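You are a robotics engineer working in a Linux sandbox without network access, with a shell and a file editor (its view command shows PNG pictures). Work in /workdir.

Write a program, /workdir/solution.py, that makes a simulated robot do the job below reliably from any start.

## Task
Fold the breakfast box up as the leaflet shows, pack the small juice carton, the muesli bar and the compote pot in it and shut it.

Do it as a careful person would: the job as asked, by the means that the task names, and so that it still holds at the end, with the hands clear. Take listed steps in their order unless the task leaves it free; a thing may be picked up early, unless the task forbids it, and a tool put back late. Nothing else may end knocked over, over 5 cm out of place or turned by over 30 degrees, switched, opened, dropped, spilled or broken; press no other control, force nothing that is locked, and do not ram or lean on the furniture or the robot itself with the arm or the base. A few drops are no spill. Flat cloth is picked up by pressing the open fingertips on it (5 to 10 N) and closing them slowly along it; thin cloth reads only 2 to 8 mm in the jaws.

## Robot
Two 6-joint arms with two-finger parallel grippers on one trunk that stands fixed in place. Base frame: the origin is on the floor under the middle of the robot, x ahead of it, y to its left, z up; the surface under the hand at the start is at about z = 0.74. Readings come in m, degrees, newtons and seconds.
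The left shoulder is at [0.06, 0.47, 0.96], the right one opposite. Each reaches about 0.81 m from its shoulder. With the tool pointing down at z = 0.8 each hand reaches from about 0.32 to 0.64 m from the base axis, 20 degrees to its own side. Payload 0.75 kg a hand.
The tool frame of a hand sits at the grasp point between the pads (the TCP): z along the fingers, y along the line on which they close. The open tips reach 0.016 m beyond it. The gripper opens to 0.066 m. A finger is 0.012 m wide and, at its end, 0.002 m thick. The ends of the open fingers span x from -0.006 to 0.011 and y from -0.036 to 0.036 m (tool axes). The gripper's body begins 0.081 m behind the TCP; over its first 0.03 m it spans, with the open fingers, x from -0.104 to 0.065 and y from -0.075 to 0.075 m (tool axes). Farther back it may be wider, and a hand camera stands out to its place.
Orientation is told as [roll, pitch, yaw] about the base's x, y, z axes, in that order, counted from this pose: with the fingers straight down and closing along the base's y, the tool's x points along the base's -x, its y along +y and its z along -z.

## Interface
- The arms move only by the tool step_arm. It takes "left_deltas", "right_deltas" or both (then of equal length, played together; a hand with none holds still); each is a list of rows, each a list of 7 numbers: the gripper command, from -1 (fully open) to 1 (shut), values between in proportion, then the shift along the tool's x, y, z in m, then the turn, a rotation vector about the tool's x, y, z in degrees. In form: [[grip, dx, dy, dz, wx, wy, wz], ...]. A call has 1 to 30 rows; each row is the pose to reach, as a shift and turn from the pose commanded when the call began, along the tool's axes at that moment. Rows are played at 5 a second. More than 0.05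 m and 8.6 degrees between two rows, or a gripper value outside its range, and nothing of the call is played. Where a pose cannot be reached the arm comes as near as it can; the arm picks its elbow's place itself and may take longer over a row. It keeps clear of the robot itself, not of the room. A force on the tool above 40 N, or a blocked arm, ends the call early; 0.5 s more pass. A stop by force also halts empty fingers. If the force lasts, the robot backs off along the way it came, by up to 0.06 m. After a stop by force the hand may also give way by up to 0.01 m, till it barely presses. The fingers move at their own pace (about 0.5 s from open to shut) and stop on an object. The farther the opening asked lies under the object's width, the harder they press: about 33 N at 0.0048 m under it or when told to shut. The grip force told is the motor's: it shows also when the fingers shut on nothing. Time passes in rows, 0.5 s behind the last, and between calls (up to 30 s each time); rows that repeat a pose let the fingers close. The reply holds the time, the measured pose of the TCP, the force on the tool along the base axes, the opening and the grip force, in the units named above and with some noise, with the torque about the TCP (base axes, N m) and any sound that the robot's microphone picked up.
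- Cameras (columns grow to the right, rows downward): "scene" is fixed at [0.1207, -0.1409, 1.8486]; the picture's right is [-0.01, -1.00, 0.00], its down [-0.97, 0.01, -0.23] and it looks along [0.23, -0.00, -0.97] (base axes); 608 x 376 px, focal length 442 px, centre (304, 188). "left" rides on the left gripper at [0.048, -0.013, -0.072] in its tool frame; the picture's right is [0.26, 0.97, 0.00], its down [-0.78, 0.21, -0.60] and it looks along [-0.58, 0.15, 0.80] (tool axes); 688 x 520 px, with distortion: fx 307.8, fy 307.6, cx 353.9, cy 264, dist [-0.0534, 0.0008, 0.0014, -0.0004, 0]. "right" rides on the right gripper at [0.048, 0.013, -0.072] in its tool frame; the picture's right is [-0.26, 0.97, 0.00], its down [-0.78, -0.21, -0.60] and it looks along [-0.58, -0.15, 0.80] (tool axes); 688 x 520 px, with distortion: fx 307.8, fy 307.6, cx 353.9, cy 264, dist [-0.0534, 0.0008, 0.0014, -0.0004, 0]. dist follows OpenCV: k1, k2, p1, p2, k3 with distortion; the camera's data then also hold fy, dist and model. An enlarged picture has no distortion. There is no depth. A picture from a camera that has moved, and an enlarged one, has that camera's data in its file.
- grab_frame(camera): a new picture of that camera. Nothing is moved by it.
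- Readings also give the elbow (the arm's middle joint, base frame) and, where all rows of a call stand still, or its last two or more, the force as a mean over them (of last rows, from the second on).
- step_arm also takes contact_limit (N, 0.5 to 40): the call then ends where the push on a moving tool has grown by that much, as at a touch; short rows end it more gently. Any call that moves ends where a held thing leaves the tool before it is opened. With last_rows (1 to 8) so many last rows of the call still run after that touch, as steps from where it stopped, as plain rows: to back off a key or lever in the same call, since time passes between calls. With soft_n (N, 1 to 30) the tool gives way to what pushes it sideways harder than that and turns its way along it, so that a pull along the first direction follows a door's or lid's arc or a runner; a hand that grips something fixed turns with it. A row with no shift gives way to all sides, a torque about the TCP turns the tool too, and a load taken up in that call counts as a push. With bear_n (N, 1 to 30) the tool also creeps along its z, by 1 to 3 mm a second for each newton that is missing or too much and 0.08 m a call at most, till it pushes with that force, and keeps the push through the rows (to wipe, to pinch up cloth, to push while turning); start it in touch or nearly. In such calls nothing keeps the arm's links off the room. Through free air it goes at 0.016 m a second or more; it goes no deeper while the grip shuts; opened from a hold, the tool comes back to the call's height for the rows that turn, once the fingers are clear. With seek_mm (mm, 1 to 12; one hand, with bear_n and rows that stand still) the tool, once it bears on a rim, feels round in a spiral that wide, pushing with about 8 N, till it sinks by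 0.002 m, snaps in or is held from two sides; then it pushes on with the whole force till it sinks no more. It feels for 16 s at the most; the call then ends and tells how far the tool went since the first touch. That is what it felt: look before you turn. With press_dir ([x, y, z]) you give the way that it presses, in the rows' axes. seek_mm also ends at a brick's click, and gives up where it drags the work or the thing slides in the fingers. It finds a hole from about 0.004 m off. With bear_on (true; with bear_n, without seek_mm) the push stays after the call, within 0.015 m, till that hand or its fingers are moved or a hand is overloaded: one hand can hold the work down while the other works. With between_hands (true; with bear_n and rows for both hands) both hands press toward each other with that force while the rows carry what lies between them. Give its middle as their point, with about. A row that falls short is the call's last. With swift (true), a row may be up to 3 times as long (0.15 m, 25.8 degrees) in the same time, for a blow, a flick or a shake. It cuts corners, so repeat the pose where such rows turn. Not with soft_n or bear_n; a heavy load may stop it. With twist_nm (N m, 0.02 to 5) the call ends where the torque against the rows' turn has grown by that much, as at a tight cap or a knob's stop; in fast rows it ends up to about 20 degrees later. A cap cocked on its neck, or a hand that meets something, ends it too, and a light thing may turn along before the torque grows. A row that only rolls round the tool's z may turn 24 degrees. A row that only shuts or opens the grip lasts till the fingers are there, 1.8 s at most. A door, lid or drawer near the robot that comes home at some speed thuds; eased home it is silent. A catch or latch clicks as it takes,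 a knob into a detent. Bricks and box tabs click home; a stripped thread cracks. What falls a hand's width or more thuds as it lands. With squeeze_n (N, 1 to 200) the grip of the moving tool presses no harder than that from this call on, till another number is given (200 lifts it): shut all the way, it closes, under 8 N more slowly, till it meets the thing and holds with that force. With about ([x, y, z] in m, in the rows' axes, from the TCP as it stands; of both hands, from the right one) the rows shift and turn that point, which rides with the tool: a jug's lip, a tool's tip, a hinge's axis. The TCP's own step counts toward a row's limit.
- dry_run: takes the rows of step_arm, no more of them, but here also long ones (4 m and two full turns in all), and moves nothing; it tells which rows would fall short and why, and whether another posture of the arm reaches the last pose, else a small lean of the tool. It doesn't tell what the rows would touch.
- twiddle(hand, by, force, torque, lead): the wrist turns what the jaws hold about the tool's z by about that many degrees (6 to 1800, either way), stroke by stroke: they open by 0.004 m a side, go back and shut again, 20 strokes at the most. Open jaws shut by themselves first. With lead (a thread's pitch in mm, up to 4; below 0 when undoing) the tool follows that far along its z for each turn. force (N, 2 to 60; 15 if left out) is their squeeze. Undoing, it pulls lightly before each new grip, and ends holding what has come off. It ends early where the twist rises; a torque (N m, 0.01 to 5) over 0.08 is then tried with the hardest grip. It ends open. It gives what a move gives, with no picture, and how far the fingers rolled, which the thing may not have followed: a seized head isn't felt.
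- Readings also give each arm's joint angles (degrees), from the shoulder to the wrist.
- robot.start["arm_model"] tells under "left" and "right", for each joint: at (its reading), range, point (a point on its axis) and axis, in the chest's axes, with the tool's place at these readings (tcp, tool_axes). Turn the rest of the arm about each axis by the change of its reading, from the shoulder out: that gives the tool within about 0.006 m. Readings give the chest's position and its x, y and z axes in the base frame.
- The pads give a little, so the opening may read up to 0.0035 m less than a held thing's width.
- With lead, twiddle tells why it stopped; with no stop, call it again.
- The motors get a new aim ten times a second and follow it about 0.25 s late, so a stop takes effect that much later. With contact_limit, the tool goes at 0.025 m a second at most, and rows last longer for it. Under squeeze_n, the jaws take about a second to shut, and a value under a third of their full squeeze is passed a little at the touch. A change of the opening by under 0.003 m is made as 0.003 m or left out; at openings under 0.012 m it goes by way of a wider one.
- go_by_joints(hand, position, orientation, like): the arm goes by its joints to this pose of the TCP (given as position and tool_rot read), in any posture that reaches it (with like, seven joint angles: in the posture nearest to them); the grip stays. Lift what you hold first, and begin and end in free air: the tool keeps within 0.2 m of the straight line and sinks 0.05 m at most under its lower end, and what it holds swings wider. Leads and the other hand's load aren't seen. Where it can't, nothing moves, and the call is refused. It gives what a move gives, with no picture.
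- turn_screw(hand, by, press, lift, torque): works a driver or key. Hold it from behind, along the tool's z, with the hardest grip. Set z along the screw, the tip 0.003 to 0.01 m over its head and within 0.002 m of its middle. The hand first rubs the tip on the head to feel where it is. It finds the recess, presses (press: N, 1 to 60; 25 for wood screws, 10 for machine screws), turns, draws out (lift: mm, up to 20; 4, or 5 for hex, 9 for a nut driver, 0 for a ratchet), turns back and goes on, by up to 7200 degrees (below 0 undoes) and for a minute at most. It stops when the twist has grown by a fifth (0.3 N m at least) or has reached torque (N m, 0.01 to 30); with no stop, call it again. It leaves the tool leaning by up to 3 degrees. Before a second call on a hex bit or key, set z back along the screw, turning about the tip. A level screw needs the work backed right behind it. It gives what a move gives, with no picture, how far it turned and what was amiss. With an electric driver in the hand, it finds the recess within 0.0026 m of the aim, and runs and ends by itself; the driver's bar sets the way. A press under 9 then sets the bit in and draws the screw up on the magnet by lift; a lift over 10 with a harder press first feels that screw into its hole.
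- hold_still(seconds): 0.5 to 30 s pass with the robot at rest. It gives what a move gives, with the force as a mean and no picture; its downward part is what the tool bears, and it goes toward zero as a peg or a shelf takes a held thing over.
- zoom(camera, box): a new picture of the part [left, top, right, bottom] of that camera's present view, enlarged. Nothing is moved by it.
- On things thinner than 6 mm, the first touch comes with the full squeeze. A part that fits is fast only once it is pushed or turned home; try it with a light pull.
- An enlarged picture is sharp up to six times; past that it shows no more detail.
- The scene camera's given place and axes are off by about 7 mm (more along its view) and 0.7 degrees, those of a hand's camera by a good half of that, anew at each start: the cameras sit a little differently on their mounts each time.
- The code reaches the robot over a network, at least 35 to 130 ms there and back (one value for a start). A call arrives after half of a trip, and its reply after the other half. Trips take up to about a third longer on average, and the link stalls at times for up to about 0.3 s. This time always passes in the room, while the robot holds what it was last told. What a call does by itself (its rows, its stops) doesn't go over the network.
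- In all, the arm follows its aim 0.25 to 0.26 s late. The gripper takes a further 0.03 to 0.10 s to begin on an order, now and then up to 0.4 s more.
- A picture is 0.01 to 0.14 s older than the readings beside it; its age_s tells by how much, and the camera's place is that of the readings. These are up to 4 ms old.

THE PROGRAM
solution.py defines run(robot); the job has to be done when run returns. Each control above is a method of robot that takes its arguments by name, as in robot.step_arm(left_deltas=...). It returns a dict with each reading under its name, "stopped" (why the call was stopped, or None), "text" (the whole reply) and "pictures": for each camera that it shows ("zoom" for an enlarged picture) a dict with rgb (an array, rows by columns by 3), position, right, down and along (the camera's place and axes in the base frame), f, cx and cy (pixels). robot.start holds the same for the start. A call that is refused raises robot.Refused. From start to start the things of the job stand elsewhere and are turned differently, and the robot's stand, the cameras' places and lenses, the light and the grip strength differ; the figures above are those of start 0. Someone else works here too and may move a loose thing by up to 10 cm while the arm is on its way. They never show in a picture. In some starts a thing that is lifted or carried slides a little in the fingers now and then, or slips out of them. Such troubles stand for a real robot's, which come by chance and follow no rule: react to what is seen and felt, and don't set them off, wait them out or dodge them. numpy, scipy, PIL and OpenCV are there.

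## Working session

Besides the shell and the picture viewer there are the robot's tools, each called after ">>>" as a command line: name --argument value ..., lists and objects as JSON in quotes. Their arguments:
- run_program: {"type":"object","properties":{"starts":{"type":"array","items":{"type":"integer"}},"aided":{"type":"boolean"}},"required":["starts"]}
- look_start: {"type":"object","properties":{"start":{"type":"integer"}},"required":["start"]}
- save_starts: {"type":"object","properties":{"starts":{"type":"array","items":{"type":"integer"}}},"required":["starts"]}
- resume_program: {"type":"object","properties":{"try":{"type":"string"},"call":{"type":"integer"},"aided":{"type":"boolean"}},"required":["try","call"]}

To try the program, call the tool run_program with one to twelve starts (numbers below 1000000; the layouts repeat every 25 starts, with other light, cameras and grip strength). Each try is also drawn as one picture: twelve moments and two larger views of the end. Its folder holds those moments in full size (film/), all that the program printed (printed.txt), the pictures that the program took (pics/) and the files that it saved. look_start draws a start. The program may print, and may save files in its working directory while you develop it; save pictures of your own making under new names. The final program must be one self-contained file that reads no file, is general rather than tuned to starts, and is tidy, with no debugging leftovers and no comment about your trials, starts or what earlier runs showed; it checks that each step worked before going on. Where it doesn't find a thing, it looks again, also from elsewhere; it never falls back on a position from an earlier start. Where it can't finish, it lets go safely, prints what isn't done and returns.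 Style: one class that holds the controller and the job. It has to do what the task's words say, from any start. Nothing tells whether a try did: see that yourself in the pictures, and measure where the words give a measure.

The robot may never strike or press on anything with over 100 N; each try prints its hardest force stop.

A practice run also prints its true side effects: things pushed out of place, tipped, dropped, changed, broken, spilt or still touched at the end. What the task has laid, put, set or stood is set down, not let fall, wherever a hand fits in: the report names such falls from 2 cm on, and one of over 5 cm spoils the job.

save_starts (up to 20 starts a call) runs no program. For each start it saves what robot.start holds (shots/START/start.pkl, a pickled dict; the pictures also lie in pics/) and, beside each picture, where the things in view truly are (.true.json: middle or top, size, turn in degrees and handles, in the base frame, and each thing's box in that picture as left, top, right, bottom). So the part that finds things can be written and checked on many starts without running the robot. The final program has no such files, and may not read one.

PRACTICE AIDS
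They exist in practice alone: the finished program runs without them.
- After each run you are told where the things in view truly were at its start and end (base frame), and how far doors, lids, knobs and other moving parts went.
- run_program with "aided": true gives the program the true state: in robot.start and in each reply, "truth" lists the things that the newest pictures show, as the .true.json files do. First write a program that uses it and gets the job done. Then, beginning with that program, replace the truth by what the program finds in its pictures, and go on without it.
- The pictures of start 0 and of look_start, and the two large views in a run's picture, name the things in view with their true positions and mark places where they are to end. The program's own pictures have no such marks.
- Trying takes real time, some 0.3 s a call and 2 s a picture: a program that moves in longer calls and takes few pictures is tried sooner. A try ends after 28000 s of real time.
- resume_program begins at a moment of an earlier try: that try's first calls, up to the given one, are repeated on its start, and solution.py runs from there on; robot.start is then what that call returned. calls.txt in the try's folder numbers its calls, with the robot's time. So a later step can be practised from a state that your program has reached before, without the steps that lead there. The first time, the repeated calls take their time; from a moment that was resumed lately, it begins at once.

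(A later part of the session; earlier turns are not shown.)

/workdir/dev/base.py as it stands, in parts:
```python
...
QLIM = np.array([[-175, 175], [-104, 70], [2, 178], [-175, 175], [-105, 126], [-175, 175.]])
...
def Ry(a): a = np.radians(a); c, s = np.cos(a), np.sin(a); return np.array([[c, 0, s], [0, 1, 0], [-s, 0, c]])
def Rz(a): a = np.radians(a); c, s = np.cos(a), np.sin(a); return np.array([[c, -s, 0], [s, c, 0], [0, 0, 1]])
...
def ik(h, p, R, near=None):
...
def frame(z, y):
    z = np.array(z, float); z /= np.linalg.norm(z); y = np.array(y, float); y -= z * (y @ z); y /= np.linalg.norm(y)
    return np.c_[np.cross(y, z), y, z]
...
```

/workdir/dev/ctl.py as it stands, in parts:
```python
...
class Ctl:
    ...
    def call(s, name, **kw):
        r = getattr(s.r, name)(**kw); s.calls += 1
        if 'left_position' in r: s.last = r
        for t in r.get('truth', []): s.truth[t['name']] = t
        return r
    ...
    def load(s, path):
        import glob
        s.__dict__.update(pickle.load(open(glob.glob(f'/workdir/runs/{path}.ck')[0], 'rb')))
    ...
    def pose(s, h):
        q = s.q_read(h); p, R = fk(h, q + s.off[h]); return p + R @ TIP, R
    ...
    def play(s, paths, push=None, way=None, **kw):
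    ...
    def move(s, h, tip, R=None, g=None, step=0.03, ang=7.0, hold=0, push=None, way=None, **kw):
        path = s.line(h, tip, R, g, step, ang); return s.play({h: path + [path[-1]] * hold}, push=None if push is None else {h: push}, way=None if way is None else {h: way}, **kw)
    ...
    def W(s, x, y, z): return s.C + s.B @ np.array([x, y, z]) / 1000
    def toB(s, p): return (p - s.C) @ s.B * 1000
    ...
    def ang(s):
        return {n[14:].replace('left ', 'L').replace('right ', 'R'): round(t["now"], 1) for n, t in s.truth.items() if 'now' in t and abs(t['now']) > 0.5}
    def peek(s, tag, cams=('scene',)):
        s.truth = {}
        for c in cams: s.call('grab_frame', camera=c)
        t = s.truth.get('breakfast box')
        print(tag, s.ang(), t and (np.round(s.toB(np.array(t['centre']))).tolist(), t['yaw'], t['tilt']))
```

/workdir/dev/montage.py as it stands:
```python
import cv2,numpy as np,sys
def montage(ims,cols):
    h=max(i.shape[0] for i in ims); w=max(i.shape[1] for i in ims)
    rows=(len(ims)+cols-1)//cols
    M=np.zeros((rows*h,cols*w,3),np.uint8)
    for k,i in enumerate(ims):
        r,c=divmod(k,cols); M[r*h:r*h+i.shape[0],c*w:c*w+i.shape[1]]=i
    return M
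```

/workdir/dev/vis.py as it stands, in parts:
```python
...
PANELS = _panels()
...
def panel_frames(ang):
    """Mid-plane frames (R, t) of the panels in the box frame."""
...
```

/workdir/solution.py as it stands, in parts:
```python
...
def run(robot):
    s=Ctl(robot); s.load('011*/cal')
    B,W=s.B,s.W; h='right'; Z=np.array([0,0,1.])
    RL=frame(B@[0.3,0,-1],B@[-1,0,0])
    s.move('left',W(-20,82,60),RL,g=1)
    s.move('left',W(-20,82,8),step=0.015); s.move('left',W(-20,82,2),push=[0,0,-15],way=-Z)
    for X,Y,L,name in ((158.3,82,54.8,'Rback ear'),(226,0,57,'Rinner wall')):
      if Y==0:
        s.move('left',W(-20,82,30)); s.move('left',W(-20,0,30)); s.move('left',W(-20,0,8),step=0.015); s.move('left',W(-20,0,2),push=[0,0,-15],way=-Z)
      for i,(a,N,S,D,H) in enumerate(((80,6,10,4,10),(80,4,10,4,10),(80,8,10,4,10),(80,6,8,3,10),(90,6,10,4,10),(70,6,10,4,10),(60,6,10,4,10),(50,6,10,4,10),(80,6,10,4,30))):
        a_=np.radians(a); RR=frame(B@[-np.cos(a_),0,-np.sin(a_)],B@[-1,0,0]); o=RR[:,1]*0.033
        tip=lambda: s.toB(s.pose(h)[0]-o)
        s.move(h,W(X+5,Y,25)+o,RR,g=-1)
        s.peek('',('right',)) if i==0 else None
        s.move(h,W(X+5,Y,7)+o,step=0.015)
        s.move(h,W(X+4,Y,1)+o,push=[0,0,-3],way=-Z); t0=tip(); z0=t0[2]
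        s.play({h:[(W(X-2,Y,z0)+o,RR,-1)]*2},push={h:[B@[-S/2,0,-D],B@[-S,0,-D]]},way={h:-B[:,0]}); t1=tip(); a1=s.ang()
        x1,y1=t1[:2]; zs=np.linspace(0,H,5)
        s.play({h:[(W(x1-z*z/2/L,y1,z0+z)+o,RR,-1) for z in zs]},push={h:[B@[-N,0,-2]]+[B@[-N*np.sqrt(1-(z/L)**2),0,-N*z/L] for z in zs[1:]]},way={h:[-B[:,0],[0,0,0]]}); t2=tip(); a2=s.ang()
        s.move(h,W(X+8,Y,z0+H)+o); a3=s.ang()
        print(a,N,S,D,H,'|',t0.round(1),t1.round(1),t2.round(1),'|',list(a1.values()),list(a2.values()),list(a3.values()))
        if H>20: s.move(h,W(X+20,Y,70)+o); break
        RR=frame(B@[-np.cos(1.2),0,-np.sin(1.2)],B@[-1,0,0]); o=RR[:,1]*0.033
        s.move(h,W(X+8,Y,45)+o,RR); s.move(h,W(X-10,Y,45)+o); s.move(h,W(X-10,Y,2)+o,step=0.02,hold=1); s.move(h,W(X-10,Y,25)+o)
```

>>> resume_program --try "011_start14" --call 29 --aided true

```text
start 14: the program ran to its end; ended at 242 s after 183 calls; force stops 0; side effects: takeaway is still touched; picture: runs/019_start14/film.png
truly, at the start (base frame, m): breakfast box middle [0.292, 0.058, 0.741], turned -88.0 degrees; small juice carton middle [0.486, -0.257, 0.756], turned 114.0 degrees; breakfast box inside top [0.296, 0.058, 0.742], turned -88.0 degrees; muesli bar middle [0.459, 0.269, 0.749], turned 77.0 degrees; compote pot middle [0.666, -0.156, 0.757], turned 39.0 degrees; breakfast box right outer wall middle [0.297, -0.077, 0.741], turned to 0.0 degrees (shut 90.0, open 0.0); breakfast box right wall top middle [0.298, -0.108, 0.741], turned to 0.0 degrees (shut 90.0, open 0.0); breakfast box left outer wall middle [0.288, 0.193, 0.741], turned to 0.0 degrees (shut 90.0, open 0.0); breakfast box right inner wall middle [0.299, -0.139, 0.741], turned to 0.0 degrees (shut 90.0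, open 0.0); breakfast box right front ear middle [0.211, -0.074, 0.741], turned to -0.0 degrees (shut 90.0, open 0.0); breakfast box left back ear middle [0.374, 0.19, 0.741], turned to 0.0 degrees (shut 90.0, open 0.0); breakfast box left wall top middle [0.287, 0.224, 0.741], turned to 0.0 degrees (shut 90.0, open 0.0); breakfast box left inner wall middle [0.286, 0.255, 0.741], turned to 0.0 degrees (shut 90.0, open 0.0); breakfast box right back ear middle [0.383, -0.069, 0.741], turned to 0.0 degrees (shut 90.0, open 0.0); breakfast box left front ear middle [0.202, 0.184, 0.741], turned to -0.0 degrees (shut 90.0, open 0.0); breakfast box back wall middle [0.38, 0.061, 0.741], turned to -0.0 degrees (shut 90.0, open 0.0)
truly, at the end (base frame, m): breakfast box middle [0.293, 0.059, 0.741], turned -88.0 degrees; small juice carton middle [0.486, -0.257, 0.756], turned 114.0 degrees; breakfast box inside top [0.297, 0.059, 0.742], turned -88.0 degrees; muesli bar middle [0.459, 0.269, 0.749], turned 77.0 degrees; compote pot middle [0.666, -0.156, 0.757], turned 39.0 degrees; breakfast box back wall middle [0.38, 0.061, 0.741], turned to 0.0 degrees (shut 90.0, open 0.0); breakfast box right inner wall middle [0.299, -0.138, 0.741], turned to -0.1 degrees (shut 90.0, open 0.0); breakfast box front wall middle [0.206, 0.056, 0.741], turned to 0.0 degrees (shut 90.0, open 0.0); breakfast box right wall top middle [0.298, -0.108, 0.741], turned to -0.1 degrees (shut 90.0, open 0.0); breakfast box left outer wall middle [0.288, 0.193, 0.741], turned to 0.0 degrees (shut 90.0, open 0.0); breakfast box right outer wall middle [0.297, -0.076, 0.741], turned to 0.2 degrees (shut 90.0, open 0.0); breakfast box left back ear middle [0.375, 0.191, 0.741], turned to 0.0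 degrees (shut 90.0, open 0.0); breakfast box left front ear middle [0.203, 0.185, 0.741], turned to 0.0 degrees (shut 90.0, open 0.0); breakfast box left wall top middle [0.287, 0.225, 0.741], turned to 0.0 degrees (shut 90.0, open 0.0); breakfast box right back ear middle [0.383, -0.068, 0.741], turned to 0.1 degrees (shut 90.0, open 0.0); breakfast box right front ear middle [0.211, -0.073, 0.741], turned to 0.0 degrees (shut 90.0, open 0.0)
truly, parts that move: breakfast box right outer wall turns from 90 (shut) to 0 (open) degrees: 0 at the start, 0 to 2 on the way, 0.2 at the end; breakfast box right wall top turns from 90 (shut) to 0 (open) degrees: 0 at the start, -0.1 to 4.6 on the way, -0.1 at the end; breakfast box left outer wall turns from 90 (shut) to 0 (open) degrees: 0 at the start, 0 to 0 on the way, 0 at the end; breakfast box right inner wall turns from 90 (shut) to 0 (open) degrees: 0 at the start, -0.1 to 4.7 on the way, -0.1 at the end; breakfast box right front ear turns from 90 (shut) to 0 (open) degrees: -0 at the start, -0 to -0 on the way, 0 at the end; breakfast box left back ear turns from 90 (shut) to 0 (open) degrees: 0 at the start, 0 to 0 on the way, 0 at the end; breakfast box left wall top turns from 90 (shut) to 0 (open) degrees: 0 at the start, 0 to 0 on the way, 0 at the end; breakfast box left inner wall turns from 90 (shut) to 0 (open) degrees: 0 at the start, 0 to 0 on the way, 0 at the end
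 {} ([-0.0, -1.0, 1.0], -88.0, 0)
80 6 10 4 10 | [163.3  80.8   0.9] [157.5  82.5   1. ] [156.9  82.8   7.4] | [] [6.8] []
80 4 10 4 10 | [163.7  81.5   1. ] [157.5  82.2   1.1] [156.7  82.    9.7] | [] [9.3] []
80 8 10 4 10 | [163.4  80.6   1.1] [157.5  81.7   1.1] [156.8  81.3   8.7] | [] [8.2] []
80 6 8 3 10 | [163.3  82.5   1. ] [157.6  82.    0.9] [157.1  81.7   7.4] | [] [6.9] []
90 6 10 4 10 | [164.1  82.9   2.3] [157.7  81.8   2. ] [140.6  70.2  14.9] | [] [0.8] [0.8]
70 6 10 4 10 | [163.4  82.    1.3] [157.6  82.2   1.5] [144.6  71.9  13.5] | [] [] []
60 6 10 4 10 | [163.7  81.5   1.7] [157.8  83.6   1.8] [146.4  74.2  12.9] | [] [1.1] [1.1]
50 6 10 4 10 | [165.7  81.    2. ] [158.   82.7   2.1] [146.4  72.8  13.4] | [0.6] [0.7] [0.7]
80 6 10 4 30 | [164.5  81.2   1. ] [158.   82.1   1.1] [140.4  72.2  28. ] | [] [] []
 {} ([-0.0, -1.0, 1.0], -88.0, 0)
80 6 10 4 10 | [232.4   0.1   1. ] [224.6   1.    1.2] [223.8   0.9  10.7] | [] [4.7, 4.6] [0.7, 0.6, 0.6]
80 4 10 4 10 | [231.5   0.1   1. ] [224.7   0.    0.9] [224.4  -0.7   9.8] | [] [2.3, 2.4, 2.0] [1.0, 0.9]
80 8 10 4 10 | [231.2   0.2   1. ] [224.9   0.    1. ] [224.2   0.3   9.2] | [] [4.2, 3.9] [0.8, 0.7]
80 6 8 3 10 | [231.6  -0.3   0.7] [225.   -0.7   1. ] [224.1  -0.8  10. ] | [] [4.5, 4.3] [0.6, 0.6]
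90 6 10 4 10 | [230.9  -1.    2.3] [225.   -1.1   1.7] [212.2  -5.5  15.2] | [] [1.1, 1.1] [1.1, 1.1]
70 6 10 4 10 | [232.9  -1.7   1.2] [224.5  -0.3   1.2] [214.4  -3.1  13.6] | [] [1.3, 1.2] [1.3, 1.2]
60 6 10 4 10 | [233.2  -0.3   1.6] [224.3   0.5   1.7] [219.7  -2.   12.4] | [] [0.7, 0.6] [0.7, 0.6]
50 6 10 4 10 | [232.6   0.3   1.9] [223.8   0.5   2.6] [223.2   0.4  10.8] | [] [4.1, 4.0] [0.7, 0.6]
80 6 10 4 30 | [232.5  -1.3   0.9] [224.3   0.3   1.2] [209.1  -4.3  31.4] | [] [] []
```

```bash
cd /workdir; python3 - <<'E'
s=open('solution.py').read()
s=s[:s.index("      for i,(a,N,S,D,H)")]+'''      for i,(a,N,H,mode) in enumerate(((83,6,8,'hold'),(83,3,8,'hold'),(83,4,4,'rel'),(83,4,6,'rel'),(83,3,30,'steps'))):
        S,D=9,4
        a_=np.radians(a); RR=frame(B@[-np.cos(a_),0,-np.sin(a_)],B@[-1,0,0]); o=RR[:,1]*0.033
        tip=lambda: s.toB(s.pose(h)[0]-o)
        s.move(h,W(X+5,Y,25)+o,RR,g=-1)
        s.peek('',('right',)) if i==0 else None
        s.move(h,W(X+5,Y,7)+o,step=0.015)
        s.move(h,W(X+4,Y,1)+o,push=[0,0,-3],way=-Z); t0=tip(); z0=t0[2]
        s.play({h:[(W(X-2,Y,z0)+o,RR,-1)]*2},push={h:[B@[-S/2,0,-D],B@[-S,0,-D]]},way={h:-B[:,0]}); t1=tip(); a1=s.ang()
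        x1,y1=t1[:2]; zs=np.linspace(0,min(H,8),3)
        s.play({h:[(W(x1-z*z/2/L,y1,z0+z)+o,RR,-1) for z in zs]},push={h:[B@[-N,0,-2]]+[B@[-N*np.sqrt(1-(z/L)**2),0,-N*z/L] for z in zs[1:]]},way={h:[-B[:,0],[0,0,0]]}); t2=tip(); a2=s.ang()
        print(a,N,H,mode,'|',t0.round(1),t1.round(1),t2.round(1),'|',list(a1.values()),list(a2.values()))
        if mode=='hold':
            for k in range(4): s.call('hold_still',seconds=1.5); print('    ',tip().round(1),list(s.ang().values()))
        if mode=='steps':
            for z in (11,14,17,20,24,28):
                s.move(h,W(x1-z*z/2/L,y1,z0+z)+o,push=B@[-N*np.sqrt(1-(z/L)**2),0,-N*z/L]); print('    ',tip().round(1),list(s.ang().values()))
        s.move(h,W(X+8,Y,tip()[2])+o,step=0.003); print('   rel',list(s.ang().values()))
        if H>20: s.move(h,W(X+20,Y,70)+o); break
        RR=frame(B@[-np.cos(1.2),0,-np.sin(1.2)],B@[-1,0,0]); o=RR[:,1]*0.033
        s.move(h,W(X+8,Y,45)+o,RR); s.move(h,W(X-10,Y,45)+o); s.move(h,W(X-10,Y,2)+o,step=0.02,hold=1); s.move(h,W(X-10,Y,25)+o)
'''
open('solution.py','w').write(s)
E
```

```text
(no output)
```

>>> resume_program --try "011_start14" --call 29 --aided true

```text
start 14: the program ran to its end; ended at 206 s after 131 calls; force stops 0; side effects: takeaway is still touched; picture: runs/020_start14/film.png
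truly, at the start (base frame, m): breakfast box middle [0.292, 0.058, 0.741], turned -88.0 degrees; small juice carton middle [0.486, -0.257, 0.756], turned 114.0 degrees; breakfast box inside top [0.296, 0.058, 0.742], turned -88.0 degrees; muesli bar middle [0.459, 0.269, 0.749], turned 77.0 degrees; compote pot middle [0.666, -0.156, 0.757], turned 39.0 degrees; breakfast box right outer wall middle [0.297, -0.077, 0.741], turned to 0.0 degrees (shut 90.0, open 0.0); breakfast box right wall top middle [0.298, -0.108, 0.741], turned to 0.0 degrees (shut 90.0, open 0.0); breakfast box left outer wall middle [0.288, 0.193, 0.741], turned to 0.0 degrees (shut 90.0, open 0.0); breakfast box right inner wall middle [0.299, -0.139, 0.741], turned to 0.0 degrees (shut 90.0, open 0.0); breakfast box right front ear middle [0.211, -0.074, 0.741], turned to -0.0 degrees (shut 90.0, open 0.0); breakfast box left back ear middle [0.374, 0.19, 0.741], turned to 0.0 degrees (shut 90.0, open 0.0); breakfast box left wall top middle [0.287, 0.224, 0.741], turned to 0.0 degrees (shut 90.0, open 0.0); breakfast box left inner wall middle [0.286, 0.255, 0.741], turned to 0.0 degrees (shut 90.0, open 0.0); breakfast box right back ear middle [0.383, -0.069, 0.741], turned to 0.0 degrees (shut 90.0, open 0.0); breakfast box left front ear middle [0.202, 0.184, 0.741], turned to -0.0 degrees (shut 90.0, open 0.0); breakfast box back wall middle [0.38, 0.061, 0.741], turned to -0.0 degrees (shut 90.0, open 0.0)
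truly, at the end (base frame, m): breakfast box middle [0.293, 0.059, 0.741], turned -88.0 degrees; small juice carton middle [0.486, -0.257, 0.756], turned 114.0 degrees; breakfast box inside top [0.297, 0.059, 0.742], turned -88.0 degrees; muesli bar middle [0.459, 0.269, 0.749], turned 77.0 degrees; compote pot middle [0.666, -0.156, 0.757], turned 39.0 degrees; breakfast box right inner wall middle [0.3, -0.138, 0.741], turned to -0.3 degrees (shut 90.0, open 0.0); breakfast box back wall middle [0.38, 0.062, 0.741], turned to 0.0 degrees (shut 90.0, open 0.0); breakfast box front wall middle [0.205, 0.056, 0.741], turned to 0.0 degrees (shut 90.0, open 0.0); breakfast box right wall top middle [0.299, -0.107, 0.742], turned to -0.4 degrees (shut 90.0, open 0.0); breakfast box left outer wall middle [0.288, 0.194, 0.741], turned to 0.0 degrees (shut 90.0, open 0.0); breakfast box right outer wall middle [0.298, -0.076, 0.741], turned to 0.5 degrees (shut 90.0, open 0.0); breakfast box left back ear middle [0.374, 0.191, 0.741], turned to 0.0 degrees (shut 90.0, open 0.0); breakfast box left front ear middle [0.202, 0.185, 0.741], turned to 0.0 degrees (shut 90.0, open 0.0); breakfast box left wall top middle [0.286, 0.225, 0.741], turned to 0.0 degrees (shut 90.0, open 0.0); breakfast box right back ear middle [0.383, -0.067, 0.741], turned to 0.0 degrees (shut 90.0, open 0.0); breakfast box right front ear middle [0.212, -0.074, 0.741], turned to 0.0 degrees (shut 90.0, open 0.0)
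truly, parts that move: breakfast box right outer wall turns from 90 (shut) to 0 (open) degrees: 0 at the start, 0 to 3.4 on the way, 0.5 at the end; breakfast box right wall top turns from 90 (shut) to 0 (open) degrees: 0 at the start, -0.4 to 7.9 on the way, -0.4 at the end; breakfast box left outer wall turns from 90 (shut) to 0 (open) degrees: 0 at the start, 0 to 0 on the way, 0 at the end; breakfast box right inner wall turns from 90 (shut) to 0 (open) degrees: 0 at the start, -0.3 to 7.8 on the way, -0.3 at the end; breakfast box right front ear turns from 90 (shut) to 0 (open) degrees: -0 at the start, -0 to -0 on the way, 0 at the end; breakfast box left back ear turns from 90 (shut) to 0 (open) degrees: 0 at the start, 0 to 0 on the way, 0 at the end; breakfast box left wall top turns from 90 (shut) to 0 (open) degrees: 0 at the start, 0 to 0 on the way, 0 at the end; breakfast box left inner wall turns from 90 (shut) to 0 (open) degrees: 0 at the start, 0 to 0 on the way, 0 at the end
 {} ([-0.0, -1.0, 1.0], -88.0, 0)
83 6 8 hold | [163.4  81.4   1.1] [157.7  82.5   1.1] [157.3  81.9   6.2] | [] [5.6]
     [157.2  82.    6.3] [5.7]
     [157.2  82.    6.3] [5.7]
     [157.2  82.    6.3] [5.8]
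     [157.2  82.    6.4] [5.8]
   rel [0.6]
83 3 8 hold | [162.8  81.9   1. ] [157.5  82.9   0.8] [157.   82.9   7.9] | [] [7.7]
     [156.9  83.1   8.4] [8.2]
     [156.8  83.2   8.7] [8.3]
     [156.8  83.3   8.8] [8.4]
     [156.8  83.3   8.9] [8.5]
   rel []
83 4 4 rel | [164.1  81.5   0.8] [157.5  82.3   0.9] [157.6  81.7   2.4] | [] [1.8]
   rel [1.2]
83 4 6 rel | [163.4  81.4   0.7] [157.8  82.4   0.9] [157.6  81.5   3.3] | [] [2.7]
   rel [0.9]
83 3 30 steps | [164.   81.7   0.9] [157.6  82.3   1. ] [157.5  81.8   4.3] | [] [4.1]
     [157.2  81.6   7.8] [7.5]
     [156.9  81.6  10.9] [10.8]
     [156.4  81.9  13.7] [13.0]
     [148.6  79.1  19.1] []
     [148.2  79.9  22.4] []
     [147.8  80.1  25.7] []
   rel []
 {} ([-1.0, -1.0, 1.0], -88.0, 0)
83 6 8 hold | [232.9  -0.6   0.8] [224.1   1.1   0.7] [223.6   0.8   6.3] | [] [2.5]
     [223.6   0.8   6.4] [2.5]
     [223.6   0.8   6.4] [2.5]
     [223.6   0.8   6.4] [2.5]
     [223.6   0.8   6.4] [2.5]
   rel [0.6]
83 3 8 hold | [231.8   0.5   1. ] [223.9   1.5   0.9] [223.8   0.9   6.6] | [] [0.6, 0.8, 2.1]
     [223.8   0.9   6.6] [0.6, 0.8, 2.1]
     [223.8   0.9   6.6] [0.6, 0.8, 2.1]
     [223.8   0.9   6.6] [0.6, 0.8, 2.1]
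     [223.8   1.    6.6] [0.6, 0.8, 2.1]
   rel [0.7, 0.9]
83 4 4 rel | [231.1   0.2   0.9] [224.2   1.3   0.8] [224.1   1.    2.5] | [] [0.8]
   rel [0.7]
83 4 6 rel | [232.6  -0.3   0.7] [224.2   1.    0.7] [224.    1.3   4. ] | [] [1.5]
   rel []
83 3 30 steps | [231.2  -0.6   0.8] [223.9   0.6   1. ] [223.9   0.1   7.1] | [] [0.8, 1.0, 2.2]
     [223.8   0.2  10.2] [1.9, 2.1, 2.6]
     [223.3  -0.1  13.3] [2.6, 2.9, 3.4]
     [222.8   0.4  15.5] [4.1, 4.2, 3.2]
     [222.1   0.3  19.1] [5.8, 5.9, 3.2]
     [221.1   0.3  22.8] [7.8, 7.9, 3.0]
     [212.7  -1.5  29. ] []
   rel []
```

```bash
cd /workdir
cat > solution.py <<'E'
import sys; sys.path.insert(0,'/workdir/dev')
from ctl import *
def run(robot):
    s=Ctl(robot); s.load('011*/cal')
    B,W=s.B,s.W; Z=np.array([0,0,1.])
    for h,g,k,tests in (('right','left',1,(('in',0.7),('x+',0),('out',0))),('left','right',-1,(('out',0.3),('x+',0.3),('in',0.7)))):
      RL=frame(B@[0.35*k,0,-1],B@[-1,0,0])
      s.move(h,W(k*200,80,120),frame(B@[-0.3*k,0,-1],B@[-1,0,0]))
      for (X,Y,L),(face,turn) in zip(((158.3,82,54.8),(147.5,188,49.5),(226,0,70)),tests):
        Yh=min(Y,165)
        s.move(g,W(-40*k,Yh,40),RL,g=1); s.move(g,W(-40*k,Yh,8),step=0.015); s.move(g,W(-40*k,Yh,2),push=[0,0,-15],way=-Z)
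        n=k*B[:,0]; ax=np.cross(n,Z); S,D,N=9,4,5
        if face=='in': R0=rv(-7*ax)@frame(-Z,-B[:,0]); c=np.array([0,-0.033*k,0]); grip=-1
        if face=='out': R0=frame(-Z,-B[:,0]); c=np.array([0,0.002*k,0]); grip=1
        if face=='x+': R0=rv(1*ax)@frame(-Z,k*B[:,1]); c=np.array([0.0055,0,0]); grip=1
        P=lambda x,y,z,R=R0: W(k*x,y,z)-R@c
        def tip(): p,R=s.pose(h); return s.toB(p+R@c)*[k,1,1]
        try:
            s.move(h,P(X+5,Y,45),R0,g=grip); s.peek('',(h,))
            s.move(h,P(X+5,Y,7),step=0.015)
            s.move(h,P(X+4,Y,1),push=[0,0,-3],way=-Z); t0=tip(); z0=t0[2]
            s.play({h:[(P(X-2,Y,z0),R0,grip)]*2},push={h:[-S/2*n-D*Z,-S*n-D*Z]},way={h:-n}); t1=tip(); a1=s.ang()
            x1,y1=t1[:2]; print(h,face,turn,t0.round(1),t1.round(1))
            for ths in ((0,5,10),(15,20),(25,30),(35,40)):
                path=[];F=[]
                for th in ths:
                    t=np.radians(th); R=rv(turn*th*ax)@R0
                    path.append((P(x1-L*(1-np.cos(t)),y1,z0+L*np.sin(t),R),R,grip)); F.append(-N*(n*np.cos(t)+Z*np.sin(t))-(2*Z if th==0 else 0))
                s.play({h:path},push={h:F},way={h:[-n,[0,0,0]]} if ths[0]==0 else None); print('    ',th,tip().round(1),s.ang())
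            s.move(h,P(X+12,Y,45),R0); print('   rel',s.ang())
            s.move(h,P(X+12,Y,70),R0)
        except RuntimeError as e: print(e)
        s.move(g,W(-40*k,Yh,50))
E
```

```text
(no output)
```

>>> resume_program --try "011_start14" --call 29 --aided true

```text
start 14: the program ran to its end; ended at 154 s after 92 calls; force stops 0; side effects: none; picture: runs/021_start14/film.png
truly, at the start (base frame, m): breakfast box middle [0.292, 0.058, 0.741], turned -88.0 degrees; small juice carton middle [0.486, -0.257, 0.756], turned 114.0 degrees; breakfast box inside top [0.296, 0.058, 0.742], turned -88.0 degrees; muesli bar middle [0.459, 0.269, 0.749], turned 77.0 degrees; compote pot middle [0.666, -0.156, 0.757], turned 39.0 degrees; breakfast box right outer wall middle [0.297, -0.077, 0.741], turned to 0.0 degrees (shut 90.0, open 0.0); breakfast box right wall top middle [0.298, -0.108, 0.741], turned to 0.0 degrees (shut 90.0, open 0.0); breakfast box left outer wall middle [0.288, 0.193, 0.741], turned to 0.0 degrees (shut 90.0, open 0.0); breakfast box right inner wall middle [0.299, -0.139, 0.741], turned to 0.0 degrees (shut 90.0, open 0.0); breakfast box right front ear middle [0.211, -0.074, 0.741], turned to -0.0 degrees (shut 90.0, open 0.0); breakfast box left back ear middle [0.374, 0.19, 0.741], turned to 0.0 degrees (shut 90.0, open 0.0); breakfast box left wall top middle [0.287, 0.224, 0.741], turned to 0.0 degrees (shut 90.0, open 0.0); breakfast box left inner wall middle [0.286, 0.255, 0.741], turned to 0.0 degrees (shut 90.0, open 0.0); breakfast box right back ear middle [0.383, -0.069, 0.741], turned to 0.0 degrees (shut 90.0, open 0.0); breakfast box left front ear middle [0.202, 0.184, 0.741], turned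 to -0.0 degrees (shut 90.0, open 0.0); breakfast box back wall middle [0.38, 0.061, 0.741], turned to -0.0 degrees (shut 90.0, open 0.0)
truly, at the end (base frame, m): breakfast box middle [0.285, 0.053, 0.741], turned -87.0 degrees; small juice carton middle [0.486, -0.257, 0.756], turned 114.0 degrees; breakfast box inside top [0.289, 0.053, 0.742], turned -87.0 degrees; muesli bar middle [0.457, 0.268, 0.749], turned 75.0 degrees; compote pot middle [0.666, -0.156, 0.757], turned 39.0 degrees; breakfast box left inner wall middle [0.274, 0.25, 0.741], turned to 2.4 degrees (shut 90.0, open 0.0); breakfast box left wall top middle [0.275, 0.219, 0.741], turned to -1.6 degrees (shut 90.0, open 0.0); breakfast box back wall middle [0.372, 0.058, 0.741], turned to 0.0 degrees (shut 90.0, open 0.0); breakfast box right outer wall middle [0.292, -0.082, 0.741], turned to 0.0 degrees (shut 90.0, open 0.0); breakfast box left outer wall middle [0.277, 0.188, 0.741], turned to 0.1 degrees (shut 90.0, open 0.0); breakfast box front wall middle [0.197, 0.048, 0.741], turned to 0.0 degrees (shut 90.0, open 0.0); breakfast box right back ear middle [0.377, -0.071, 0.746], turned to 10.2 degrees (shut 90.0, open 0.0); breakfast box left back ear middle [0.363, 0.186, 0.747], turned to 13.9 degrees (shut 90.0, open 0.0); breakfast box right wall top middle [0.294, -0.113, 0.741], turned to -0.1 degrees (shut 90.0, open 0.0); breakfast box right front ear middle [0.206, -0.081, 0.741], turned to 0.0 degrees (shut 90.0, open 0.0); breakfast box left front ear middle [0.192, 0.177, 0.741], turned to 0.0 degrees (shut 90.0, open 0.0)
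truly, parts that move: breakfast box right outer wall turns from 90 (shut) to 0 (open) degrees: 0 at the start, 0 to 1.4 on the way, 0 at the end; breakfast box right wall top turns from 90 (shut) to 0 (open) degrees: 0 at the start, -0.1 to 3.7 on the way, -0.1 at the end; breakfast box left outer wall turns from 90 (shut) to 0 (open) degrees: 0 at the start, 0 to 1.5 on the way, 0.1 at the end; breakfast box right inner wall turns from 90 (shut) to 0 (open) degrees: 0 at the start, 0 to 3.7 on the way, 0 at the end; breakfast box right front ear turns from 90 (shut) to 0 (open) degrees: -0 at the start, -0 to -0 on the way, 0 at the end; breakfast box left back ear turns from 90 (shut) to 0 (open) degrees: 0 at the start, 0 to 38.4 on the way, 13.9 at the end; breakfast box left wall top turns from 90 (shut) to 0 (open) degrees: 0 at the start, -1.6 to 14.8 on the way, -1.6 at the end; breakfast box left inner wall turns from 90 (shut) to 0 (open) degrees: 0 at the start, 0 to 19.6 on the way, 2.4 at the end
ar': 10.2} ([-1.0, -2.0, 1.0], -88.0, 0)
right x+ 0 [152.8 188.1   1.1] [145.1 187.4   0.9]
     10 [144.9 187.2   4.6] {'Rlid wing': 4.5, 'Rback ear': 10.2}
     20 [124.8 173.2  14.2] {'Rlid wing': 0.9, 'Rback ear': 10.2}
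     30 [123.7 174.7  23.6] {'Rlid wing': 0.9, 'Rback ear': 10.2}
     40 [121.7 177.6  33.4] {'Rlid wing': 0.9, 'Rback ear': 10.2}
   rel {'Rlid wing': 0.9, 'Rback ear': 10.2}
 {'Rback ear': 10.2} ([-2.0, -3.0, 1.0], -88.0, 0)
right out 0 [232.6   0.1   0.6] [221.7  -0.1   0.9]
     10 [220.9  -0.1  10.9] {'Rinner wall': 3.7, 'Rwall top': 3.7, 'Router wall': 1.4, 'Rback ear': 10.2}
     20 [207.8  -2.7  25.7] {'Rback ear': 10.2}
     30 [204.4  -3.6  36.5] {'Rback ear': 10.2}
     40 [199.2  -4.3  44.8] {'Rback ear': 10.2}
   rel {'Rback ear': 10.2}
 {'Rback ear': 10.2, 'Rlid wing': 0.9} ([-4.0, -4.0, 1.0], -88.0, 0)
left out 0.3 [164.3  82.2   0.6] [161.1  83.1   0.6]
     10 [160.6  83.    7.3] {'Lback ear': 7.2, 'Rback ear': 10.2, 'Rlid wing': 0.9}
     20 [158.5  83.4  16.4] {'Lback ear': 16.9, 'Rback ear': 10.2, 'Rlid wing': 0.9}
     30 [153.7  83.5  28.1] {'Lback ear': 30.0, 'Rback ear': 10.2, 'Rlid wing': 0.9}
     40 [149.3  83.7  34.6] {'Lback ear': 38.4, 'Rback ear': 10.2, 'Rlid wing': 0.9}
   rel {'Lback ear': 13.9, 'Rback ear': 10.2, 'Rlid wing': 0.9}
 {'Rlid wing': 0.9, 'Rback ear': 10.2, 'Lback ear': 13.9} ([1.0, -6.0, 1.0], -87.0, 0)
left x+ 0.3 [150.7 190.7   4.7] [118.9 172.3   3. ]
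     10 [104.5 166.3  14.5] {'Rlid wing': 0.9, 'Rback ear': 10.2, 'Lback ear': 13.9}
     20 [101.8 165.2  22.5] {'Rlid wing': 0.9, 'Rback ear': 10.2, 'Lback ear': 13.9}
     30 [100.1 164.8  28.3] {'Rlid wing': 0.9, 'Rback ear': 10.2, 'Lback ear': 13.9}
     40 [ 97.5 164.6  34.2] {'Rlid wing': 0.9, 'Rback ear': 10.2, 'Lback ear': 13.9}
   rel {'Rlid wing': 0.9, 'Rback ear': 10.2, 'Lback ear': 13.9}
 {'Rback ear': 10.2, 'Lback ear': 13.9} ([3.0, -8.0, 1.0], -87.0, 0)
left in 0.7 [230.8  -1.5   0.8] [221.2  -0.    0.9]
     10 [220.7  -0.   11.1] {'Linner wall': 3.4, 'Lwall top': 3.5, 'Louter wall': 1.5, 'Rback ear': 10.2, 'Lback ear': 13.9}
     20 [216.9   0.2  23.9] {'Linner wall': 11.5, 'Lwall top': 11.3, 'Rback ear': 10.2, 'Lback ear': 13.9}
     30 [211.5   0.7  34.2] {'Linner wall': 19.6, 'Lwall top': 14.8, 'Rback ear': 10.2, 'Lback ear': 13.9}
     40 [198.8  -2.1  44.2] {'Linner wall': 2.4, 'Lwall top': -1.6, 'Rback ear': 10.2, 'Lback ear': 13.9}
   rel {'Linner wall': 2.4, 'Lwall top': -1.6, 'Rback ear': 10.2, 'Lback ear': 13.9}
```

```bash
cd /workdir; head -8 runs/021*/printed.txt; python3 - <<'E'
import mujoco,os
for g in ('egl','osmesa'):
    os.system(f"MUJOCO_GL={g} python3 -c \"import mujoco;m=mujoco.MjModel.from_xml_string('<mujoco/>');r=mujoco.Renderer(m);print('{g} ok')\" 2>&1 | tail -1")
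E
```

```text
 {} ([-0.0, -1.0, 1.0], -88.0, 0)
right in 0.7 [163.1  82.5   1. ] [157.2  82.2   1.2]
     10 [156.6  82.1  10.7] {'Rback ear': 10.3}
     20 [154.2  82.8  19.3] {'Rback ear': 19.9}
     30 [150.3  82.7  27.8] {'Rback ear': 29.3}
     40 [133.7  71.5  32.8] {'Rback ear': 10.2}
   rel {'Rback ear': 10.2}
 {'Rback ear': 10.2} ([-1.0, -2.0, 1.0], -88.0, 0)
AttributeError: 'NoneType' object has no attribute 'eglQueryString'
AttributeError: 'NoneType' object has no attribute 'glGetError'
```

```bash
cd /workdir
cat > dev/geo.py <<'E'
"""Clearance checks and a plain renderer (dev only)."""
from vis import *
from scipy.spatial import ConvexHull, cKDTree
from matplotlib.path import Path
E
python3 -c "import matplotlib" 2>&1; cat > dev/geo.py <<'E'
"""Clearance checks and a plain renderer (dev only)."""
from vis import *
from scipy.spatial import ConvexHull, cKDTree
TIP = np.array([0.003, 0.0, 0.016])
def _box(x0, x1, y0, y1, s0, s1): return np.array([[x, y, 16 - s] for x in (x0, x1) for y in (y0, y1) for s in (s0, s1)]) / 1000
def hand_parts(width):
    P = {}
    for s, n in ((1, 'f+'), (-1, 'f-')):
        rings = [(0, -3, 8.5, 2), (54, -29, 17.5, 24), (68, -37, 25, 25), (92, -28, 24, 25)]
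        for a, b, t in ((0, 1, ''), (1, 3, 'b')):
            P[n + t] = np.array([[x, s * (width * 500 + y), 16 - z] for z, x0, x1, th in rings[a:b + 1] for x in (x0, x1) for y in (0, th)]) / 1000
    P['rail'] = _box(-20, 20, -75, 75, 92, 120); P['cam'] = _box(25, 65, -26, 26, 88, 115); P['d405'] = _box(-104, -55, -22, 22, 100, 145)
    P['mount'] = _box(-60, -20, -15, 15, 115, 150); P['body'] = _box(-30, 30, -35, 35, 120, 215)
    return P
def surface(V, step=0.005):
    H = ConvexHull(V); out = []
    for t in H.simplices:
        a, b, c = V[t]; n = int(max(np.linalg.norm(a - b), np.linalg.norm(a - c), np.linalg.norm(b - c)) / step) + 1
        u, v = np.meshgrid(np.linspace(0, 1, n + 1), np.linspace(0, 1, n + 1)); m = u + v <= 1.0001
        out.append(a + u[m, None] * (b - a) + v[m, None] * (c - a))
    out = np.vstack(out); return out[np.unique(np.round(out / step * 2), axis=0, return_index=True)[1]]
_cache = {}
def cloud(width):
    k = round(width, 3)
    if k not in _cache: _cache[k] = {n: surface(V, 0.003 if n[0] == 'f' else 0.006) for n, V in hand_parts(width).items()}
    return _cache[k]
def poly_dist(q, poly):
    a = poly[:, :2]; b = np.roll(a, -1, 0); e = b - a; d = q[:, None, :2] - a
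    t = np.clip((d * e).sum(2) / (e * e).sum(1), 0, 1); r = np.linalg.norm(d - t[..., None] * e, axis=2).min(1)
    cr = e[:, 0] * d[..., 1] - e[:, 1] * d[..., 0]; r[(cr >= 0).all(1) | (cr <= 0).all(1)] = 0
    return np.hypot(r, q[:, 2]) - T / 2
def clear(C, B, ang, hands, lim=12):
    """hands: {h: (tip, R, width)} -> {text: mm}"""
    F = panel_frames(ang); out = {}; W = {}
    for h, (tip, R, w) in hands.items():
        W[h] = []
        for n, P in cloud(w).items():
            P = (P - TIP) @ R.T + tip; W[h].append(P); nm = h[0] + '.' + n
            if n not in ('f+', 'f-'): out[nm + '|table'] = P[:, 2].min() - 0.74
            out[nm + '|plate'] = np.hypot(np.maximum(P[:, 0] - 0.172, 0), np.maximum(np.abs(P[:, 2] - 0.815) - 0.02, 0)).min()
            out[nm + '|leaf'] = (0.56 + 0.4 * (P[:, 2] - 0.74) - P[:, 0]).min()
            Pb = (P - C) @ B
            for pn, (Rp, tp) in F.items():
                q = (Pb - tp) @ Rp
                if np.abs(q[:, 2]).min() < 0.02: out[nm + '|' + pn] = poly_dist(q[np.abs(q[:, 2]) < 0.02], PANELS[pn][3]).min()
        q = ik(h, tip - R @ TIP, R)
        if q is None: out[h + ' REACH'] = -1
        elif (q < QLIM[:, 0] + 5).any() or (q > QLIM[:, 1] - 5).any() or q[2] < 15 or abs(q[4]) < 10: out[h + ' LIM ' + str(q.round())] = -1
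    if len(W) == 2: out['hands'] = cKDTree(np.vstack(W['left'])).query(np.vstack(W['right'])[::3])[0].min() - 0.02
    return {k: round(v * 1000) for k, v in out.items() if v * 1000 < lim}
def render(C, B, ang, hands, az=-60, el=25, size=(420, 330), scale=750, extra=(), text=''):
    """Orthographic z-buffer view; az: where the eye is, in the box frame (-90 = robot)."""
    a, e = np.radians([az, el]); back = B @ [np.cos(a) * np.cos(e), np.sin(a) * np.cos(e), np.sin(e)]; right = B @ [-np.sin(a), np.cos(a), 0]; up = np.cross(back, right)
    M = np.array([right, -up, back]); O = C + [0, 0, 0.08]; faces = []
    for n, (Rp, tp) in panel_frames(ang).items(): faces.append(((PANELS[n][3] @ Rp.T + tp) @ B.T + C, (150, 200, 225)))
    solids = [(V, (120, 120, 120)) for V in extra]
    for h, (tip, R, w) in hands.items(): solids += [((V - TIP) @ R.T + tip, (230, 140, 90) if h == 'left' else (110, 110, 230)) for V in hand_parts(w).values()]
    for V, col in solids: faces += [(V[t], col) for t in ConvexHull(V).simplices]
    im = np.full((size[1], size[0], 3), 60, np.uint8); zb = np.full(size[::-1], -9.0); ids = np.zeros(size[::-1]); yy, xx = np.mgrid[:size[1], :size[0]]
    for i, (V, col) in enumerate(faces):
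        Q = (V - O) @ M.T * scale + [size[0] / 2, size[1] / 2, 0]; n = np.cross(Q - Q.mean(0), np.roll(Q, -1, 0) - Q.mean(0)).sum(0); n /= np.linalg.norm(n) + 1e-12
        if abs(n[2]) < 1e-3: continue
        m = np.zeros(size[::-1], np.uint8); cv2.fillPoly(m, [(Q[:, :2] * 16).round().astype(np.int32)], 1, shift=4)
        z = np.clip((n @ Q[0] - n[0] * xx - n[1] * yy) / n[2], Q[:, 2].min(), Q[:, 2].max()) / scale; m = (m > 0) & (z > zb); zb[m] = z[m]; ids[m] = i + 1 if i < 17 else 0
        im[m] = np.array(col) * (0.45 + 0.55 * abs(n @ [0.3, -0.6, 0.74]))
    im[(ids != np.roll(ids, 1, 0)) | (ids != np.roll(ids, 1, 1))] = 0
    cv2.putText(im, text, (3, 14), 0, 0.45, (0, 255, 255), 1); return im
def tool(h, B, az, pitch, roll=0):
    """The tool comes from its own side (az > 0: from the front) at this elevation; roll 0: camera on top, 90: camera to the back."""
    R = Rz(-az) @ Ry(-pitch) @ np.array([[0, 0, -1], [0, 1, 0], [1, 0, 0.]]) @ Rz(roll)
    if h == 'left': R = np.diag([-1, 1, 1.]) @ R @ np.diag([1, -1, 1.])
    return B @ R
E
python3 - <<'E'
import sys; sys.path.insert(0,'/workdir/dev')
from geo import *
from montage import montage
B=Rz(-90); C=np.array([0.28,0,0.74])
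W=lambda x,y,z:C+B@np.array([x,y,z])/1000
print(tool('right',np.eye(3),0,0,0).round(2),tool('right',np.eye(3),0,0,90).round(2))
ims=[]
hold=(W(-60,-25,2),tool('left',B,20,52,0),0)
for ang,p,o in (({'back':8,'lid':4,'Rwing':10},(135,188,22),(0,48,0)),({'back':35,'lid':20,'Rwing':20},(128,150,100),(-10,15,0)),({'back':45,'lid':22},(75,125,85),(-45,15,0)),({'back':65,'lid':5},(80,81,40),(-45,32,0)),({'back':90,},(70,62,45),(-45,35,0)),({'back':120,},(60,40,42),(-20,45,0))):
    hands={'left':hold,'right':(W(*p),tool('right',B,*o),0)}
    print(ang,clear(C,B,ang,hands),ik('right',W(*p)-hands['right'][1]@TIP,hands['right'][1]).round())
    ims.append(render(C,B,ang,hands,az=10,el=20,text=str(ang)))
cv2.imwrite('/workdir/dev/a.png',montage(ims,3))
E
```

```text
Traceback (most recent call last):
  File "<string>", line 1, in <module>
    import matplotlib
ModuleNotFoundError: No module named 'matplotlib'
[[ 0.  0. -1.]
 [ 0.  1.  0.]
 [ 1.  0.  0.]] [[ 0.  0. -1.]
 [ 1.  0.  0.]
 [ 0. -1.  0.]]
{'back': 8, 'lid': 4, 'Rwing': 10} {'l.f+|floor': -1, 'l.f-|floor': -1, 'l.rail|plate': 0, 'l.d405|plate': 5, 'l.body|plate': 11, 'r.f+|Rwing': -1, 'r.f-|Rwing': -1} [25. 42. 95. 64. 43. 65.]
{'back': 35, 'lid': 20, 'Rwing': 20} {'l.f+|floor': -1, 'l.f-|floor': -1, 'l.rail|plate': 0, 'l.d405|plate': 5, 'l.body|plate': 11, 'r.f+|Rwing': 4, 'r.f-|Rwing': 1} [ 18.  44. 100.  88.  73.  38.]
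{'back': 45, 'lid': 22} {'l.f+|floor': -1, 'l.f-|floor': -1, 'l.rail|plate': 0, 'l.d405|plate': 5, 'l.body|plate': 11, 'r.f+|lid': 3, 'r.f-|lid': 1, 'r.f-|Rwing': 6, 'r.f-b|Rwing': 11, 'r.d405|table': 8} [27. 64. 57. 67. 97. 54.]
{'back': 65, 'lid': 5} {'l.f+|floor': -1, 'l.f-|floor': -1, 'l.rail|plate': 0, 'l.d405|plate': 5, 'l.body|plate': 11, 'r.f+|back': -1, 'r.f+|lid': 2, 'r.f+|Rwing': 8, 'r.f-|back': -1, 'r.f-|lid': -1, 'r.f-|Rbear': 4, 'r.f-|Rwing': -1, 'r.f-b|Rwing': -1, 'r.rail|Rwing': 6, 'r.cam|lid': 5, 'r.cam|Rwing': -1, 'r.d405|table': 2} [31. 54. 77. 57. 79. 48.]
{'back': 90} {'l.f+|floor': -1, 'l.f-|floor': -1, 'l.rail|plate': 0, 'l.d405|plate': 5, 'l.body|plate': 11, 'r.f+|back': 0, 'r.f+|lid': 6, 'r.f-|back': -1, 'r.f-|lid': 2, 'r.f-|Rwing': 7, 'r.f-b|Rwing': 11, 'r.cam|Rwing': 10} [34. 50. 82. 56. 75. 49.]
{'back': 120} {'l.f+|floor': -1, 'l.f-|floor': -1, 'l.rail|plate': 0, 'l.rail|Lwing': -1, 'l.cam|lid': -1, 'l.cam|Lwing': -1, 'l.d405|plate': 5, 'l.body|plate': 11, 'l.body|Lwing': -1, 'r.f+|back': 3, 'r.f+|lid': 9, 'r.f-|back': 1, 'r.f-|lid': 5, 'r.f-|Rbear': 7, 'r.f-|Rwing': 8, 'r.f-b|Rbear': 11, 'r.f-b|Rwing': 12, 'r.rail|Rwing': -1} [ 40.  36. 106.  70.  45.  55.]
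```

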